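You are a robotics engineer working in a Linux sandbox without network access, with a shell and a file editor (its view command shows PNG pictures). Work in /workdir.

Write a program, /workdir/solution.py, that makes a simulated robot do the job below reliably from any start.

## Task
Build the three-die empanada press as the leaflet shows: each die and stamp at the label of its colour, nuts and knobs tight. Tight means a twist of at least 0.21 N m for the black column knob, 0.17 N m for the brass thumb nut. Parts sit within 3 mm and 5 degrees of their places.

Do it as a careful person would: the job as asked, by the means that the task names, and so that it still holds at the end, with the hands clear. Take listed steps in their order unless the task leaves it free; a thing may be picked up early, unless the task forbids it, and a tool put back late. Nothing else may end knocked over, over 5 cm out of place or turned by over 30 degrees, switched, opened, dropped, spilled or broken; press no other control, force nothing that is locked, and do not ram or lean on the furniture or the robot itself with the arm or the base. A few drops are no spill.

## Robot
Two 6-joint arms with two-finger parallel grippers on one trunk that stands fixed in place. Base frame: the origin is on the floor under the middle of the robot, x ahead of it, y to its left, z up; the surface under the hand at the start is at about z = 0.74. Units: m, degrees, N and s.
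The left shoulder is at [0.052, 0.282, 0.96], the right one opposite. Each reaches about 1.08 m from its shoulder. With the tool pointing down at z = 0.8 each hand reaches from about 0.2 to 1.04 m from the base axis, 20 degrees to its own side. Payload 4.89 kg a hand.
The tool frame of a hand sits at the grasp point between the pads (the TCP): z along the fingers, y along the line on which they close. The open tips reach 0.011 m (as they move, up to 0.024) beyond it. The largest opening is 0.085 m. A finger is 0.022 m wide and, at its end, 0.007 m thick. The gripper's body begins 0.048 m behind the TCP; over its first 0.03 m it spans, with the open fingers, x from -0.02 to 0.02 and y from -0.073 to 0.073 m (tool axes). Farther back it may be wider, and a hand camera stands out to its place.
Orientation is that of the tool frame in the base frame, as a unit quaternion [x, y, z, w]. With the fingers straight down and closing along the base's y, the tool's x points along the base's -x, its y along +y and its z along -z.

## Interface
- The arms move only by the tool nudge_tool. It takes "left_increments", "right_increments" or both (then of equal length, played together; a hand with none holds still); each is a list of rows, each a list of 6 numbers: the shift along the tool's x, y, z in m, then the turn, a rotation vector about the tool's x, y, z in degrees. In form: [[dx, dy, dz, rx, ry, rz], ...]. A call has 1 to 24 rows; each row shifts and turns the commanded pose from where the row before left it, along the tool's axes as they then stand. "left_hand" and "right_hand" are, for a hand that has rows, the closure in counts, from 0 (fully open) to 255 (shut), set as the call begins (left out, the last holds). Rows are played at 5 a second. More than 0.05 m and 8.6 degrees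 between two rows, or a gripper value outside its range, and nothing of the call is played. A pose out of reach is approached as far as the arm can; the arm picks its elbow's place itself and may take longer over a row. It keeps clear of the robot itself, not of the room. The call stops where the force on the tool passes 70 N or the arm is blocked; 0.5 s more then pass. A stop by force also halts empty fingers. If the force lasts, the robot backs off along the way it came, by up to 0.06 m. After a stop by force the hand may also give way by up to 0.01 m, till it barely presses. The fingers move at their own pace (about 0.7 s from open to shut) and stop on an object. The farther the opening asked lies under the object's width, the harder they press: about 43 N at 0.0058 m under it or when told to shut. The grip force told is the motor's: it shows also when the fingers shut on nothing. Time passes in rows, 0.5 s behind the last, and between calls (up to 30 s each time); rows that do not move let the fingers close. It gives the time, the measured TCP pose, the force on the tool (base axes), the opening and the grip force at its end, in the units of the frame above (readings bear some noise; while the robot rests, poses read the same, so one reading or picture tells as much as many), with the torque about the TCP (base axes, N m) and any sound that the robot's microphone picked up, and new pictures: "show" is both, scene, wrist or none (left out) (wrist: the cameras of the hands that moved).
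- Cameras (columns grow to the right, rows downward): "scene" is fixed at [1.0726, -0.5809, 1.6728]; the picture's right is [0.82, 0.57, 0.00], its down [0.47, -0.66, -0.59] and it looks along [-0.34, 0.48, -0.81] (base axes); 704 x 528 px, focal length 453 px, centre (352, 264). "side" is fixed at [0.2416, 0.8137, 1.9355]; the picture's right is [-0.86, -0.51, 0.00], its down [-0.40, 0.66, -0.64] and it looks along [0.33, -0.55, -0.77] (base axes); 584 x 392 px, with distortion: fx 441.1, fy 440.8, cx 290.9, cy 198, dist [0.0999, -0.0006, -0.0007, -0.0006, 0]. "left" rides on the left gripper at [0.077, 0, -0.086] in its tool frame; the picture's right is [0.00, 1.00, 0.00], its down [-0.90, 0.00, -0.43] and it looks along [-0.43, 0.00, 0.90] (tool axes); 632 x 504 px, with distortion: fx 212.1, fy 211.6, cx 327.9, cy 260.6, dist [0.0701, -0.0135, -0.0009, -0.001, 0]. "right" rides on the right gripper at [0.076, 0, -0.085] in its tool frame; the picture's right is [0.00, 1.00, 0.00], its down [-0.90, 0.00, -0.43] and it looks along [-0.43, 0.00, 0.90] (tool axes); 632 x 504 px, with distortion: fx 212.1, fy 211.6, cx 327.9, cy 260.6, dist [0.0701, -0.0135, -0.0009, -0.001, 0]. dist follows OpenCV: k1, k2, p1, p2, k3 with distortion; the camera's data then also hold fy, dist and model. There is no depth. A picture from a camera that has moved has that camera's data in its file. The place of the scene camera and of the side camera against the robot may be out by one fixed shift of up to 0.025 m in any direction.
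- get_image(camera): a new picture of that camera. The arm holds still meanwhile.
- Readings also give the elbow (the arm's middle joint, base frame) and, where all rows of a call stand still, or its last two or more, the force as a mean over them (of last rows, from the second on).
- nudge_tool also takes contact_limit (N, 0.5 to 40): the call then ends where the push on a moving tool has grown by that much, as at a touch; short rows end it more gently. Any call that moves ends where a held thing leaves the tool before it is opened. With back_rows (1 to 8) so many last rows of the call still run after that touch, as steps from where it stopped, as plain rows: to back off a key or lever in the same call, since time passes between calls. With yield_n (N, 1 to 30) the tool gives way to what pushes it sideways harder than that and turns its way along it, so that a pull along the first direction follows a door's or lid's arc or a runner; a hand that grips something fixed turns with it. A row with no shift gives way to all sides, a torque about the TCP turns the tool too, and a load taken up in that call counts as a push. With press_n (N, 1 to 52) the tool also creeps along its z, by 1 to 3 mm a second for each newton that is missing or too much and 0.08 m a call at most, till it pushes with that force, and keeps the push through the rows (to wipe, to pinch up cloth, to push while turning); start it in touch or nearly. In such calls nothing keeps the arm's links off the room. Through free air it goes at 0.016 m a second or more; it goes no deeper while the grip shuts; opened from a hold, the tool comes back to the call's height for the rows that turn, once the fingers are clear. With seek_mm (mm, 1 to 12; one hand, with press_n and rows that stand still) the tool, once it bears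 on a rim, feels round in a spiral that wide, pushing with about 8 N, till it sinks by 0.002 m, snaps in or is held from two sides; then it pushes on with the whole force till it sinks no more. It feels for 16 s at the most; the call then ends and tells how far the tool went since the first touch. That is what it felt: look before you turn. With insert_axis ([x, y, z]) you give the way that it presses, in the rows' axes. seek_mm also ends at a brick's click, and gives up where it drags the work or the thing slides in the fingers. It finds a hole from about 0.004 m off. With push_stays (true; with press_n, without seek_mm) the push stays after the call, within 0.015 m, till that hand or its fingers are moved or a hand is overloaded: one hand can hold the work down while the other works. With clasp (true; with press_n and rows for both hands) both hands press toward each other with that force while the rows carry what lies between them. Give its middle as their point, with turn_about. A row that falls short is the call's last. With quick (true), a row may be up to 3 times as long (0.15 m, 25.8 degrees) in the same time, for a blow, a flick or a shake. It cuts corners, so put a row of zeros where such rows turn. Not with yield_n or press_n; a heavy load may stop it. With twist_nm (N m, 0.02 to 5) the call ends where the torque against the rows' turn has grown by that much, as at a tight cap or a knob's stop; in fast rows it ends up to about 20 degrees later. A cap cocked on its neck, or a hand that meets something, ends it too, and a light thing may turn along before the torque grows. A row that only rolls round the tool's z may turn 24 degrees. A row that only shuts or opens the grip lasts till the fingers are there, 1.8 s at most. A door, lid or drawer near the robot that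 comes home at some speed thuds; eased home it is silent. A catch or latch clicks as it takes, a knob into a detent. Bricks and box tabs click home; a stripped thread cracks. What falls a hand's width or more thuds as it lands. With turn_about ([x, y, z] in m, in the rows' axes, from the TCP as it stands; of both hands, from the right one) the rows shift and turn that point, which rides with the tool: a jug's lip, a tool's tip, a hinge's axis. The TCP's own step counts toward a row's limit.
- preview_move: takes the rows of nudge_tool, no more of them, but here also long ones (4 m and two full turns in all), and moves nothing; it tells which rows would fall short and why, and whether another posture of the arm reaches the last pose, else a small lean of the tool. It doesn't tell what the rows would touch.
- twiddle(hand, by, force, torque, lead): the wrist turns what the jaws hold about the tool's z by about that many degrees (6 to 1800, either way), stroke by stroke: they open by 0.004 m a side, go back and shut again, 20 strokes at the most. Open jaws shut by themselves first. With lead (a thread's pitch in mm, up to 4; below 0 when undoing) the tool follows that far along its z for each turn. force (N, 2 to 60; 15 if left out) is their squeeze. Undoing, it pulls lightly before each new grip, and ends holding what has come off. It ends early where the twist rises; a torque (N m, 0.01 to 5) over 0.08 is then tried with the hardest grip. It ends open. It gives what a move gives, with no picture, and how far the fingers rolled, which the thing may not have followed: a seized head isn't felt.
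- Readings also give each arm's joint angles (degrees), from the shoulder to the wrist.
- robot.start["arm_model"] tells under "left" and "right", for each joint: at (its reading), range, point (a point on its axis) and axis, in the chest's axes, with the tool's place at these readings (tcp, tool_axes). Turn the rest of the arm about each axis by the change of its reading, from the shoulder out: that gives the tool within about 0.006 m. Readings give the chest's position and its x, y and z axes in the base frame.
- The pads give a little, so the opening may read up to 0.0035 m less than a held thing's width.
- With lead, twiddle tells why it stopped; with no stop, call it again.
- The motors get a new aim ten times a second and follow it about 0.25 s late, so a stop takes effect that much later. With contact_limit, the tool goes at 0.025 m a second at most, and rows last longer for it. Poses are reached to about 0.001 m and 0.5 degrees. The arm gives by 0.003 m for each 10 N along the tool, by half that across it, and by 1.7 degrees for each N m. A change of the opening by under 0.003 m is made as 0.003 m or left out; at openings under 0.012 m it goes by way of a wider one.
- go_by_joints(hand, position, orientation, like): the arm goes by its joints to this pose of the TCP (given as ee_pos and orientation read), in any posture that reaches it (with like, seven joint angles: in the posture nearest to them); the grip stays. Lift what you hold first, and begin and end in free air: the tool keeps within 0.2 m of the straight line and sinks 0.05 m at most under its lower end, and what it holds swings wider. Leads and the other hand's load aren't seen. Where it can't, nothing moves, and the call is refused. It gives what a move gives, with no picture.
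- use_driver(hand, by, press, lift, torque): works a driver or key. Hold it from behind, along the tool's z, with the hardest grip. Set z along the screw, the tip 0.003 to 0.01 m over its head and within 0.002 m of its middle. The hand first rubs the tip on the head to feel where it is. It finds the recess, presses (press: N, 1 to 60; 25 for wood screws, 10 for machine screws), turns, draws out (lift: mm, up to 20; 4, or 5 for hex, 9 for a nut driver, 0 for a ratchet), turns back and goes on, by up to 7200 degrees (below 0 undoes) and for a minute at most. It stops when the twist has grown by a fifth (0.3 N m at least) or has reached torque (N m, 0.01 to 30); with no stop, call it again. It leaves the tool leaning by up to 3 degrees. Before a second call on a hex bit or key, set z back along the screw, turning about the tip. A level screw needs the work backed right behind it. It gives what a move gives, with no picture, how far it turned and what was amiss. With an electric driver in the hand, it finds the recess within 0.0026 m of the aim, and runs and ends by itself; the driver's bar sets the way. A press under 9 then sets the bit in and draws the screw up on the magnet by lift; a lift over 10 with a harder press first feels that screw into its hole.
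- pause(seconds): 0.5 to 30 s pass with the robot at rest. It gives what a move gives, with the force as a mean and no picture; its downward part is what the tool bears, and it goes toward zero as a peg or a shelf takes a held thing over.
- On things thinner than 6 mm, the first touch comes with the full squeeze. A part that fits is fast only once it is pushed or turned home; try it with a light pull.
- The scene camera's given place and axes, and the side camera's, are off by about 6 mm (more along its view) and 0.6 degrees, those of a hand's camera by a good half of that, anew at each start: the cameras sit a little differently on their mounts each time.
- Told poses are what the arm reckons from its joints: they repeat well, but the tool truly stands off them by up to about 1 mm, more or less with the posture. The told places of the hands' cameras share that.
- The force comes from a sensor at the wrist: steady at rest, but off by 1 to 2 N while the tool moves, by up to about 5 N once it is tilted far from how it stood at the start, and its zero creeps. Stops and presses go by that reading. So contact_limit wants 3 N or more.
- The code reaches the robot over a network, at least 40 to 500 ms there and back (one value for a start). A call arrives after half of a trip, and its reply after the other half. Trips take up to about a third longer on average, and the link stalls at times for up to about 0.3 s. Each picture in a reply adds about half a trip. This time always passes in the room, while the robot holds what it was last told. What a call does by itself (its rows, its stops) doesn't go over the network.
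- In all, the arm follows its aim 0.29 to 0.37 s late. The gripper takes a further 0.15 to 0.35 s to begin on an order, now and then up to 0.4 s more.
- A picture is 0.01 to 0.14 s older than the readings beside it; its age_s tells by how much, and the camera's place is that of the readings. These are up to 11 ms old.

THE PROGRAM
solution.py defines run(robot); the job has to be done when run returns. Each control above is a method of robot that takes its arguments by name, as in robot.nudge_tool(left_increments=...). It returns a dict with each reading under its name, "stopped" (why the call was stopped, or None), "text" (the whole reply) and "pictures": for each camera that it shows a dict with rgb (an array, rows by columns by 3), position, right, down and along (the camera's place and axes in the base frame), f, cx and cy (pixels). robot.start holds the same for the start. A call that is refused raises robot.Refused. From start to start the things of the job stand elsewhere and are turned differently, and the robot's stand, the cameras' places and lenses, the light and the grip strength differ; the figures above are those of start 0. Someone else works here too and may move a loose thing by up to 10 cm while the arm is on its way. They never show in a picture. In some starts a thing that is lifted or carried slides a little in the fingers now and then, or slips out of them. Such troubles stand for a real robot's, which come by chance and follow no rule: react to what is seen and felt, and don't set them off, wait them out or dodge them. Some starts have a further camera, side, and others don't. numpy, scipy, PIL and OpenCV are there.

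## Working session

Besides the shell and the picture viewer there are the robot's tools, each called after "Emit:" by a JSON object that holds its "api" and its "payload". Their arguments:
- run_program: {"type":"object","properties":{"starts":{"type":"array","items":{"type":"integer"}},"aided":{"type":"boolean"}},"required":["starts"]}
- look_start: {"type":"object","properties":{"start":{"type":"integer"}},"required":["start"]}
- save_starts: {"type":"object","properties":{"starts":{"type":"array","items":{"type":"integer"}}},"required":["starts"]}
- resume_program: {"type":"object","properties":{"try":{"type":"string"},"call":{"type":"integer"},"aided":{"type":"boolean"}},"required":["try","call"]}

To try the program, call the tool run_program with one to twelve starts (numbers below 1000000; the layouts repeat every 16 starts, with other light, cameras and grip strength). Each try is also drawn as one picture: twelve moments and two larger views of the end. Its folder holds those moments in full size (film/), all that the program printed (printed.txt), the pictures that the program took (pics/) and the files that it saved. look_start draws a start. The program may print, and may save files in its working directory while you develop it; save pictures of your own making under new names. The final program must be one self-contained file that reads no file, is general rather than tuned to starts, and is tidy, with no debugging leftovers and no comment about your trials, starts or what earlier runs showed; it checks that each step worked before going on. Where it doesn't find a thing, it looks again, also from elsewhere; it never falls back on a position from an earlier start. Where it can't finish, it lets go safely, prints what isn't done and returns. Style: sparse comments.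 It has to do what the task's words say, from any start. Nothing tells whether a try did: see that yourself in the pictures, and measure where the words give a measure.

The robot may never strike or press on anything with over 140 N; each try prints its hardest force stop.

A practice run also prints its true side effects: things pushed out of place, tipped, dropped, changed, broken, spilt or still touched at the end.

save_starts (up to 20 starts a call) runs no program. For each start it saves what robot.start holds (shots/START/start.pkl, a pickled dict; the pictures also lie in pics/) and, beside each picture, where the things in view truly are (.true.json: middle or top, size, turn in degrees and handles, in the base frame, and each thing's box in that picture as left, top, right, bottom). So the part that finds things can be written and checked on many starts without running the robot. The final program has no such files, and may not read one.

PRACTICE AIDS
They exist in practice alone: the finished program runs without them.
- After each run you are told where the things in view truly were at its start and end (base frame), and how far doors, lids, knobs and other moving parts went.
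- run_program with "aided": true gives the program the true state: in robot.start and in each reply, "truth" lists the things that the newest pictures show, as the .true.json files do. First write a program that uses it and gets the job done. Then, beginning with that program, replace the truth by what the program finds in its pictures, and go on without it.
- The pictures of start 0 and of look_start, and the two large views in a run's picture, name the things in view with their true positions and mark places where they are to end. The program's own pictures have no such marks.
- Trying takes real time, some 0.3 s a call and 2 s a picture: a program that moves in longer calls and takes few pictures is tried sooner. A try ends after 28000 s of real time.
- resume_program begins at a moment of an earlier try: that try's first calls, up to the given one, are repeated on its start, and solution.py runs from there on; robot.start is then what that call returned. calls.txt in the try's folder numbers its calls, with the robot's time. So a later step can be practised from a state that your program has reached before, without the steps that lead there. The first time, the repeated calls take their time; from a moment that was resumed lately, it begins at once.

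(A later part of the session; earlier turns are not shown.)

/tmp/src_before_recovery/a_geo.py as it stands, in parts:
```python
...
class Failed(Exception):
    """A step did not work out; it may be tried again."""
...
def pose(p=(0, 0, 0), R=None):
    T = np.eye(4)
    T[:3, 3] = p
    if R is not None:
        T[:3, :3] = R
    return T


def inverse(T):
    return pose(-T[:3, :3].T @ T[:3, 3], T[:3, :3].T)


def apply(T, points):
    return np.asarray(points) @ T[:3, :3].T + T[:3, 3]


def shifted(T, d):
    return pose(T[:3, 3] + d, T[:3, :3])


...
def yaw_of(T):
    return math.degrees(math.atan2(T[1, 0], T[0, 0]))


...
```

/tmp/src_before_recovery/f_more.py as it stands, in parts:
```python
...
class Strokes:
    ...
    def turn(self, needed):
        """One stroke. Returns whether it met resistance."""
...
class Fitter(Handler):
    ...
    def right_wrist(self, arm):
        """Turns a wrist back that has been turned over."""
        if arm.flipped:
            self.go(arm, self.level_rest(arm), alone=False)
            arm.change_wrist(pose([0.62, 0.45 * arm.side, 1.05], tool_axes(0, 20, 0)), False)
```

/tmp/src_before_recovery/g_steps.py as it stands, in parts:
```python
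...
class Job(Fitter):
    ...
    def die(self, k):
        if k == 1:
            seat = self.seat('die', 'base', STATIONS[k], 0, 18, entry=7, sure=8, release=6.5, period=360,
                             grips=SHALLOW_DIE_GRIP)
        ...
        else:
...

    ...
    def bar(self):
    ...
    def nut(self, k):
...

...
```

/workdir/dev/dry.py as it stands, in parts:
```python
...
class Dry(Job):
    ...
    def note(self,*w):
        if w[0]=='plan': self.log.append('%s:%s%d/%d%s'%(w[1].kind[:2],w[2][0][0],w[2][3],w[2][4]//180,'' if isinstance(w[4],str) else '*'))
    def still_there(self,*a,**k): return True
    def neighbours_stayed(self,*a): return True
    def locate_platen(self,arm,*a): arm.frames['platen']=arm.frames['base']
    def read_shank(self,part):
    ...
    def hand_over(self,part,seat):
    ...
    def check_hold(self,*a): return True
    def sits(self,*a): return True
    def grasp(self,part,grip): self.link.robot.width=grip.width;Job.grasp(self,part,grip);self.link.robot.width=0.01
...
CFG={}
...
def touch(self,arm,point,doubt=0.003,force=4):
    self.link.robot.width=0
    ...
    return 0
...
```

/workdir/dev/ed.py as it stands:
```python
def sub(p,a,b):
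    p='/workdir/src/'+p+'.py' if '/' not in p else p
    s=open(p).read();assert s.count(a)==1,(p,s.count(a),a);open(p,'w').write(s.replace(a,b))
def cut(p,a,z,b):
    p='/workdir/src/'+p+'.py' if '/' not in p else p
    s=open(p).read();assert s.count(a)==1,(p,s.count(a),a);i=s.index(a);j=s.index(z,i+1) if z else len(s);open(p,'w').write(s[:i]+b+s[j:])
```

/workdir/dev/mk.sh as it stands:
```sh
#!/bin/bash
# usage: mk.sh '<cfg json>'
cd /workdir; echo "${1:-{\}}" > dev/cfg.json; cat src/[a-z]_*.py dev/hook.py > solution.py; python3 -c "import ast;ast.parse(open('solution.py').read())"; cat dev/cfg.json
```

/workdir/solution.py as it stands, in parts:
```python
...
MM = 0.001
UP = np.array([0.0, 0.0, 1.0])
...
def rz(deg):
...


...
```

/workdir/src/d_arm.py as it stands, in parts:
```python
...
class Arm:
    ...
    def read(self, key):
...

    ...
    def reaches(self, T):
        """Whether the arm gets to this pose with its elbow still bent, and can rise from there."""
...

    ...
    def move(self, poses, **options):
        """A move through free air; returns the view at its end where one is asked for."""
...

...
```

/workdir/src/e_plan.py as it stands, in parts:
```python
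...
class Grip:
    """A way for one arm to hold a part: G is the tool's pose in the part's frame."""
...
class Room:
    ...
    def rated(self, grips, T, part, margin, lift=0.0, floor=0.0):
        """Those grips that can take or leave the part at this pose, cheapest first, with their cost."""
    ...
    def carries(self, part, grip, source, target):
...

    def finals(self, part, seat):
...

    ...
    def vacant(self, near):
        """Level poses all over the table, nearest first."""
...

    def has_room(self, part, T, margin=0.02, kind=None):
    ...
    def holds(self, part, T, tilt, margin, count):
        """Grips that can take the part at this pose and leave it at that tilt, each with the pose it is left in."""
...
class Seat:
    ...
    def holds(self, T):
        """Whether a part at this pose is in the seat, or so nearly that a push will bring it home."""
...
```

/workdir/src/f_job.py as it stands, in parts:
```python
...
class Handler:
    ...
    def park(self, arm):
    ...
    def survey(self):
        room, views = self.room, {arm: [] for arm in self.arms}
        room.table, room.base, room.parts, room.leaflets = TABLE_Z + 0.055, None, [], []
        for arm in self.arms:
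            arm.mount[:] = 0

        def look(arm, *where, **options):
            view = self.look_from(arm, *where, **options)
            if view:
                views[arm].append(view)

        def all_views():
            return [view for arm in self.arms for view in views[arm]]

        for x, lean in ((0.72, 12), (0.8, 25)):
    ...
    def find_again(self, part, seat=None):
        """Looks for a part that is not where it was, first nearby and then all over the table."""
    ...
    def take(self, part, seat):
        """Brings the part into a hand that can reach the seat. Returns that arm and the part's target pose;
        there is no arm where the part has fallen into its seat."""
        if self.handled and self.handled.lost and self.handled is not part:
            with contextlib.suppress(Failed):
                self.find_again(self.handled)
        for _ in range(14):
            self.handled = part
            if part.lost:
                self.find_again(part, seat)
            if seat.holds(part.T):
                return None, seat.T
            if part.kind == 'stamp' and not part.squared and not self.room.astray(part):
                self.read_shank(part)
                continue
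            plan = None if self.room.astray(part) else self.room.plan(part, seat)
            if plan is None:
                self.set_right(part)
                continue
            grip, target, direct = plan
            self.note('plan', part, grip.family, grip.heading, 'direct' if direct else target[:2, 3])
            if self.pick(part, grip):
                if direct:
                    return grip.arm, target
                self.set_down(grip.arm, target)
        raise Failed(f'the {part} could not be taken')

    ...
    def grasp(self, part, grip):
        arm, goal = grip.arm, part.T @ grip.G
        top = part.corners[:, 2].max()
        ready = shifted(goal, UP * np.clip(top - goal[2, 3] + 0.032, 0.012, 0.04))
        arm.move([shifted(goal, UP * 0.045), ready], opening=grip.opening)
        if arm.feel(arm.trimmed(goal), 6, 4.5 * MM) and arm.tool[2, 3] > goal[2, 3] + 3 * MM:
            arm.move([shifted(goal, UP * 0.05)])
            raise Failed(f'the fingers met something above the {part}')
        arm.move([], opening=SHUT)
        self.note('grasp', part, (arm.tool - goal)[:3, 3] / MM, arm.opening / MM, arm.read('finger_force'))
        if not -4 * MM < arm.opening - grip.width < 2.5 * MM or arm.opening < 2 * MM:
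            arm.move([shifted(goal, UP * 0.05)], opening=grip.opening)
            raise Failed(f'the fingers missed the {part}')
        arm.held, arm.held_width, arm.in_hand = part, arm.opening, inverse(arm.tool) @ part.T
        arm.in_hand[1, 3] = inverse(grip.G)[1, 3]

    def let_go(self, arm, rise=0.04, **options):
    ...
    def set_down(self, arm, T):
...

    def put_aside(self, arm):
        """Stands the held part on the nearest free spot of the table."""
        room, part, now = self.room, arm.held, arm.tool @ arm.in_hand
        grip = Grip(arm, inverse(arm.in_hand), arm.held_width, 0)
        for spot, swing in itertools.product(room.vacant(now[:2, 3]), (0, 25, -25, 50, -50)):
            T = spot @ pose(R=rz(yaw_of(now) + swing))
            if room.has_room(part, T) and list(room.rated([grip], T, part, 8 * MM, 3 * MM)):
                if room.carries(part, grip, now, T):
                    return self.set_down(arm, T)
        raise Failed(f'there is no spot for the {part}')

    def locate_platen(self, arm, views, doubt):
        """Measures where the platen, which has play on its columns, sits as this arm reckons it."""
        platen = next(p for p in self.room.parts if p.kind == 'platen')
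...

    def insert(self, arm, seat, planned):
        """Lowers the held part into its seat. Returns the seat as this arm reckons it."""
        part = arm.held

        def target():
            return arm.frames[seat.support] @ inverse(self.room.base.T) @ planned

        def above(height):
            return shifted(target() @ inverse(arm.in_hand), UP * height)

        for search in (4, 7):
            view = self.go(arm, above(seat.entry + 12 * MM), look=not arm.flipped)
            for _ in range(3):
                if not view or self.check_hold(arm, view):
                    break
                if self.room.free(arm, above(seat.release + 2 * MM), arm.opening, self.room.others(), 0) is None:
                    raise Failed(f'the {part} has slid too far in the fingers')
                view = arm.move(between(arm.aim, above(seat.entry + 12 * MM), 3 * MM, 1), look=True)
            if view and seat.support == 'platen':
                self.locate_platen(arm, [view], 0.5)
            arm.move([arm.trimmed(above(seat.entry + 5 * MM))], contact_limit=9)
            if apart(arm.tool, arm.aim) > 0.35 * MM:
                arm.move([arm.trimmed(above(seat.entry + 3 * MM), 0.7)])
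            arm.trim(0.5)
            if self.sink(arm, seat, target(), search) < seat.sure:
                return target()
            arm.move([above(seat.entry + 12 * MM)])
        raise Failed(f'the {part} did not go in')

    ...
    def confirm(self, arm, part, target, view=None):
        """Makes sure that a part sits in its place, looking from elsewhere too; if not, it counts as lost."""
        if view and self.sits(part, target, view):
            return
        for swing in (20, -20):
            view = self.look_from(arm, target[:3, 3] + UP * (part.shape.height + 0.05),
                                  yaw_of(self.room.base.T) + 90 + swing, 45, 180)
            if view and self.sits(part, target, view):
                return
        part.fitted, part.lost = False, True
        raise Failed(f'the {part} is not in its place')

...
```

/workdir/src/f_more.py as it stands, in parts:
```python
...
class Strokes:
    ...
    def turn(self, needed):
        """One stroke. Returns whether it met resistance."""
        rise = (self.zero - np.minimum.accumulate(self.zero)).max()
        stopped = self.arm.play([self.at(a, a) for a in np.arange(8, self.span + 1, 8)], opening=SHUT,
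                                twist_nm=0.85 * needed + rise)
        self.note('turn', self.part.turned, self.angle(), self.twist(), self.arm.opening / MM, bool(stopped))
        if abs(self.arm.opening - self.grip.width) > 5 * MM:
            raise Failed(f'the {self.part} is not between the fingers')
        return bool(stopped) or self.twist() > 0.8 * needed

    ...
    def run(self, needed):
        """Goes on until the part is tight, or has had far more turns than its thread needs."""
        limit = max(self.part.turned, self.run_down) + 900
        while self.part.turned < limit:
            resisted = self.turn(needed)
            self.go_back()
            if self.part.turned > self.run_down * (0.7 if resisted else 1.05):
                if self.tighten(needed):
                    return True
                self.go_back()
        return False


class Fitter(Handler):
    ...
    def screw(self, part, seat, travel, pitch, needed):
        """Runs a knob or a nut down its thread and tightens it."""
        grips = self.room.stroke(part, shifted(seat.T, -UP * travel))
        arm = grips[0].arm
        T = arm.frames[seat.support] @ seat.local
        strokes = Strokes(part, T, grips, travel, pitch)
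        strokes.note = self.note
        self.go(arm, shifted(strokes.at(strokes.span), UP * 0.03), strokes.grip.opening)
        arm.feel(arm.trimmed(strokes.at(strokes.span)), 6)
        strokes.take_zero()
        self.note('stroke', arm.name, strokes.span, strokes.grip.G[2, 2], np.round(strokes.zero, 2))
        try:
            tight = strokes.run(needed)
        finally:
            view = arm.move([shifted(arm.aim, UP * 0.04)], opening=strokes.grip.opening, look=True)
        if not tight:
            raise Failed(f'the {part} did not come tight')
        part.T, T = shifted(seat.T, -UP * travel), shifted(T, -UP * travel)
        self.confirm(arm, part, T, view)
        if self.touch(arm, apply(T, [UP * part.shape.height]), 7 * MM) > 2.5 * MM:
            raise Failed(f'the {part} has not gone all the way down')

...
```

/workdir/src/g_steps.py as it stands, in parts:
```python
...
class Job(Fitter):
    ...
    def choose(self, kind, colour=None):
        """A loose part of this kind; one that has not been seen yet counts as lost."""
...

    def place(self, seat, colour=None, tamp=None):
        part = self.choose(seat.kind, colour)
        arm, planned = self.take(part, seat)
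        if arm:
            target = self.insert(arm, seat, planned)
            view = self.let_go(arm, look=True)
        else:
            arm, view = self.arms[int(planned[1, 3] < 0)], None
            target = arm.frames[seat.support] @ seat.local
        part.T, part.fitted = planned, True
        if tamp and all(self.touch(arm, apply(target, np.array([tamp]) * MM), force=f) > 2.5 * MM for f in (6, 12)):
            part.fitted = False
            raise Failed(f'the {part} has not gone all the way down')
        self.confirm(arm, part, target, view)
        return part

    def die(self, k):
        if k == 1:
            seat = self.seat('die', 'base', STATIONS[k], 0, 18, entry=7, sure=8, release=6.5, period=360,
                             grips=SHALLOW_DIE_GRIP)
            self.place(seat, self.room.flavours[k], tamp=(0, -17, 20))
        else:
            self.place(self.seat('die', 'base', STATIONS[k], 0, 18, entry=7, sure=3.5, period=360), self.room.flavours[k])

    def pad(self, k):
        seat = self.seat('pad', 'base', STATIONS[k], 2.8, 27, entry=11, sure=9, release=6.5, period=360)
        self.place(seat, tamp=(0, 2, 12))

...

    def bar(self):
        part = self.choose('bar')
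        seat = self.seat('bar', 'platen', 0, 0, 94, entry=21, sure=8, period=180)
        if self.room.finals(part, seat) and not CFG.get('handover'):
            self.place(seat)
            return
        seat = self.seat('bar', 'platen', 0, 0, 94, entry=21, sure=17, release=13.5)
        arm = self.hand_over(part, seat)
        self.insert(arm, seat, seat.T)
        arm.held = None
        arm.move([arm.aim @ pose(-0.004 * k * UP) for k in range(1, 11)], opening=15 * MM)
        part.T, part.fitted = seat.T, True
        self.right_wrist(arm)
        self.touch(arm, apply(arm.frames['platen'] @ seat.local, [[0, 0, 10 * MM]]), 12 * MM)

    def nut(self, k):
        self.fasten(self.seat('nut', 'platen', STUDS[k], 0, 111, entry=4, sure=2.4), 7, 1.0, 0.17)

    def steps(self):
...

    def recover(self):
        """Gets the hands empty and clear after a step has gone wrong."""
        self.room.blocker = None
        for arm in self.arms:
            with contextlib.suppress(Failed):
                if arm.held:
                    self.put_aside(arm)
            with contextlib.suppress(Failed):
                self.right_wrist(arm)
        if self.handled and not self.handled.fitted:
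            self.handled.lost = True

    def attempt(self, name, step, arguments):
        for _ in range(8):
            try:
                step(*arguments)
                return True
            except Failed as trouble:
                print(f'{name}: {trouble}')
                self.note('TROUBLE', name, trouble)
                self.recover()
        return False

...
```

```bash
cd /workdir; cat > /tmp/e.py <<'E'
exec(open('/workdir/dev/ed.py').read())
cut('g_steps','    def place(','    def die(','''    def place(self, seat, colour=None, tamp=None):
        part = self.choose(seat.kind, colour)
        arm, planned = self.take(part, seat)
        view = None
        if arm:
            self.insert(arm, seat, planned)
            view = self.let_go(arm, look=True)
        self.settle(arm, part, seat, planned, tamp, view)
        return part

    def settle(self, arm, part, seat, planned, tamp, view=None):
        """Pushes a part home at the tamping point, if it has one, and makes sure that it sits in its place."""
        hand = arm or self.arms[int(planned[1, 3] < 0)]
        target = self.reckoned(hand, seat, planned)
        part.T, part.fitted = planned, True
        try:
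            if tamp:
                point = apply(target, np.array([tamp]) * MM)
                if all(self.touch(hand, point, 3 * MM + max(0, seat.release - 6.5 * MM), f) > 2.5 * MM for f in (6, 12)):
                    raise Failed(f'the {part} has not gone all the way down')
            if arm:
                self.confirm(arm, part, target, view)
        except Failed:
            part.fitted = False
            raise

''')
cut('g_steps','    def bar(','    def nut(','''    def bar(self):
        part = self.choose('bar')
        seat = self.seat('bar', 'platen', 0, 0, 94, entry=21, sure=8, period=180)
        if part.lost:
            self.find_again(part, seat)
        arm = next((arm for arm in self.arms if arm.held is part), None)
        if not arm and (seat.holds(part.T) or self.room.finals(part, seat) and not CFG.get('handover')):
            self.place(seat)
            return
        seat = self.seat('bar', 'platen', 0, 0, 94, entry=21, sure=17, release=13.5)
        arm = arm or self.hand_over(part, seat)
        self.insert(arm, seat, seat.T)
        arm.held, part.T = None, seat.T
        arm.move([arm.aim @ pose(-0.004 * k * UP) for k in range(1, 11)], opening=15 * MM)
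        self.right_wrist(arm)
        self.settle(arm, part, seat, seat.T, (0, 0, 10))

''')
cut('g_steps','    def recover(','    def attempt(','''    def recover(self, for_good=False):
        """Gets the hands empty and clear after a step has gone wrong. A wrist that is turned over cannot set
        its part down gently, and so keeps it for another try."""
        self.room.blocker = None
        for arm in sorted(self.arms, key=lambda a: a.held is not None):
            with contextlib.suppress(Failed):
                if arm.held and (for_good or not arm.flipped):
                    self.put_aside(arm)
                if not arm.held:
                    self.right_wrist(arm)
        if self.handled and not self.handled.fitted and all(arm.held is None for arm in self.arms):
            self.handled.lost = True

''')
sub('g_steps','''        for arm in self.arms:
            with contextlib.suppress(Failed):
                self.park(arm)''','''        self.recover(for_good=True)
        for arm in self.arms:
            with contextlib.suppress(Failed):
                self.park(arm)''')
cut('f_job','    def put_aside(','    def locate_platen(','''    def put_aside(self, arm):
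        """Stands the held part on the nearest free spot of the table, or lets go as low over it as the hand can."""
        room, part, now = self.room, arm.held, arm.tool @ arm.in_hand
        grip = Grip(arm, inverse(arm.in_hand), arm.held_width, 0)
        spots = [T for T in room.vacant(now[:2, 3]) if room.has_room(part, T, 0.03, 'collar')]
        for lift, spot, swing in itertools.product((0, 0.012, 0.04, 0.09), spots[:300:2], (0, 25, -25, 60, -60, 120, -120)):
            T = spot @ pose(UP * lift, rz(yaw_of(now) + swing))
            if arm.reaches(T @ grip.G) and room.has_room(part, T) and any(room.rated([grip], T, part, 8 * MM, 3 * MM)):
                if room.carries(part, grip, now, T):
                    return self.set_down(arm, T)
        raise Failed(f'there is no spot for the {part}')

''')
sub('f_job','''    def insert(self, arm, seat, planned):
        """Lowers the held part into its seat. Returns the seat as this arm reckons it."""
        part = arm.held

        def target():
            return arm.frames[seat.support] @ inverse(self.room.base.T) @ planned
''','''    def reckoned(self, arm, seat, planned):
        """A planned pose in a seat, as this arm reckons it."""
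        return arm.frames[seat.support] @ inverse(self.room.base.T) @ planned

    def insert(self, arm, seat, planned):
        """Lowers the held part into its seat."""
        part, target = arm.held, functools.partial(self.reckoned, arm, seat, planned)
''')
sub('f_job','''                return target()
''','''                return
''')
sub('f_job','''looking from elsewhere too; if not, it counts as lost."""''','''looking from elsewhere too."""''')
sub('f_job','''        part.fitted, part.lost = False, True
        raise Failed(f'the {part} is not in its place')''','''        raise Failed(f'the {part} is not in its place')''')
sub('f_job','''        arm.in_hand[1, 3] = inverse(grip.G)[1, 3]''','''        arm.in_hand[1, 3], part.turned = inverse(grip.G)[1, 3], 0.0''')
sub('f_job','''        if self.handled and self.handled.lost and''','''        for arm in self.arms:
            if arm.held:
                self.put_aside(arm)
        if self.handled and self.handled.lost and''')
sub('f_more','''            view = arm.move([shifted(arm.aim, UP * 0.04)], opening=strokes.grip.opening, look=True)''','''            arm.move([shifted(arm.aim, UP * 0.04)], opening=strokes.grip.opening)''')
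sub('f_more','''        self.confirm(arm, part, T, view)
        if self.touch(arm, apply(T, [UP * part.shape.height]), 7 * MM) > 2.5 * MM:''','''        if self.touch(arm, apply(T, [UP * part.shape.height]), 7 * MM) > 2.5 * MM:''')
sub('f_more','''        if abs(self.arm.opening - self.grip.width) > 5 * MM:
''','''        if abs(self.arm.opening - self.grip.width) > 5 * MM:
            self.part.fitted = False
''')
sub('f_more','''        while self.part.turned < limit:
            resisted = self.turn(needed)''','''        for _ in range(math.ceil((limit - self.part.turned) / self.span) + 8):
            resisted = self.turn(needed)''')
E
python3 /tmp/e.py; cd dev; sed -i 's/    def sits(self,\*a): return True/    def sits(self,*a): return True\n    def find_again(self,part,seat=None): self.log.append("FIND");part.lost=False/' dry.py; sed -i "s/        if w\[0\]=='plan': self.log/        if w[0]=='right': self.log.append('RIGHT')\n        if w[0]=='plan': self.log/" dry.py; (timeout 550 python3 dry.py 0 2 4 14 >/tmp/d1 2>&1 & timeout 550 python3 dry.py 1 8 12 11 >/tmp/d2 2>&1; wait); cat /tmp/d1 /tmp/d2 | cut -c1-250
```

```text
the press is built
0 28s rows 1853 calls 212 kn:r45/1 [l14/160] kn:r45/1 [r29/144] st:r45/1 st:l45/1 st:l45/1 ba:l45/1 nu:r45/1 [l29/136] nu:l45/1 [l47/120]
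the press is built
2 36s rows 2080 calls 242 kn:r22/1* kn:l45/1 [l29/136] kn:r45/1 [r47/96] st:l35/1 st:l35/1 st:r45/1 HAND ba:r35/1 nu:l45/1 [l29/120] nu:r45/1 [l47/112]
the press is built
4 28s rows 2164 calls 240 kn:l45/1 [l47/144] kn:r45/1 [r47/112] st:l45/1 st:l35/1 st:l45/1 HAND ba:r35/1 nu:r45/1 [l47/120] nu:r45/1 [l47/104]
the press is built
14 26s rows 1956 calls 222 kn:l45/1 [l47/112] kn:r45/1 [r47/72] st:l45/1 st:l45/1 st:r45/1 HAND ba:r35/1 nu:l45/1 [l47/88] nu:r52/1 [l47/56]
the press is built
1 33s rows 2298 calls 257 kn:l45/1 [l29/120] kn:r45/1 [r47/120] st:l35/1 st:r45/1 st:r35/1 HAND ba:l35/1* ba:r35/1 nu:r45/1 [l47/112] nu:r45/1 [r47/96]
the press is built
8 39s rows 2105 calls 228 kn:l45/1 [l0/248] kn:r45/1 [r29/136] st:l45/1 st:l35/1 st:r45/1 ba:l45/1 nu:l45/1 [l29/152] nu:r45/1 [l47/136]
the press is built
12 37s rows 1894 calls 216 kn:r45/1 [l29/136] kn:r45/1 [r0/248] st:l45/1 st:r35/1 st:r35/1 ba:r35/1 nu:r45/1 [r47/136] nu:r45/1 [r29/144]
the press is built
11 28s rows 1969 calls 219 kn:l45/1 [l47/144] kn:r45/1 [r47/112] st:l45/1 st:l35/1 st:r45/1 HAND ba:l35/1 nu:r45/1 [l47/120] nu:r45/1 [l47/104]
```

```bash
cd /workdir; dev/mk.sh '{}'
```

```text
{}
```

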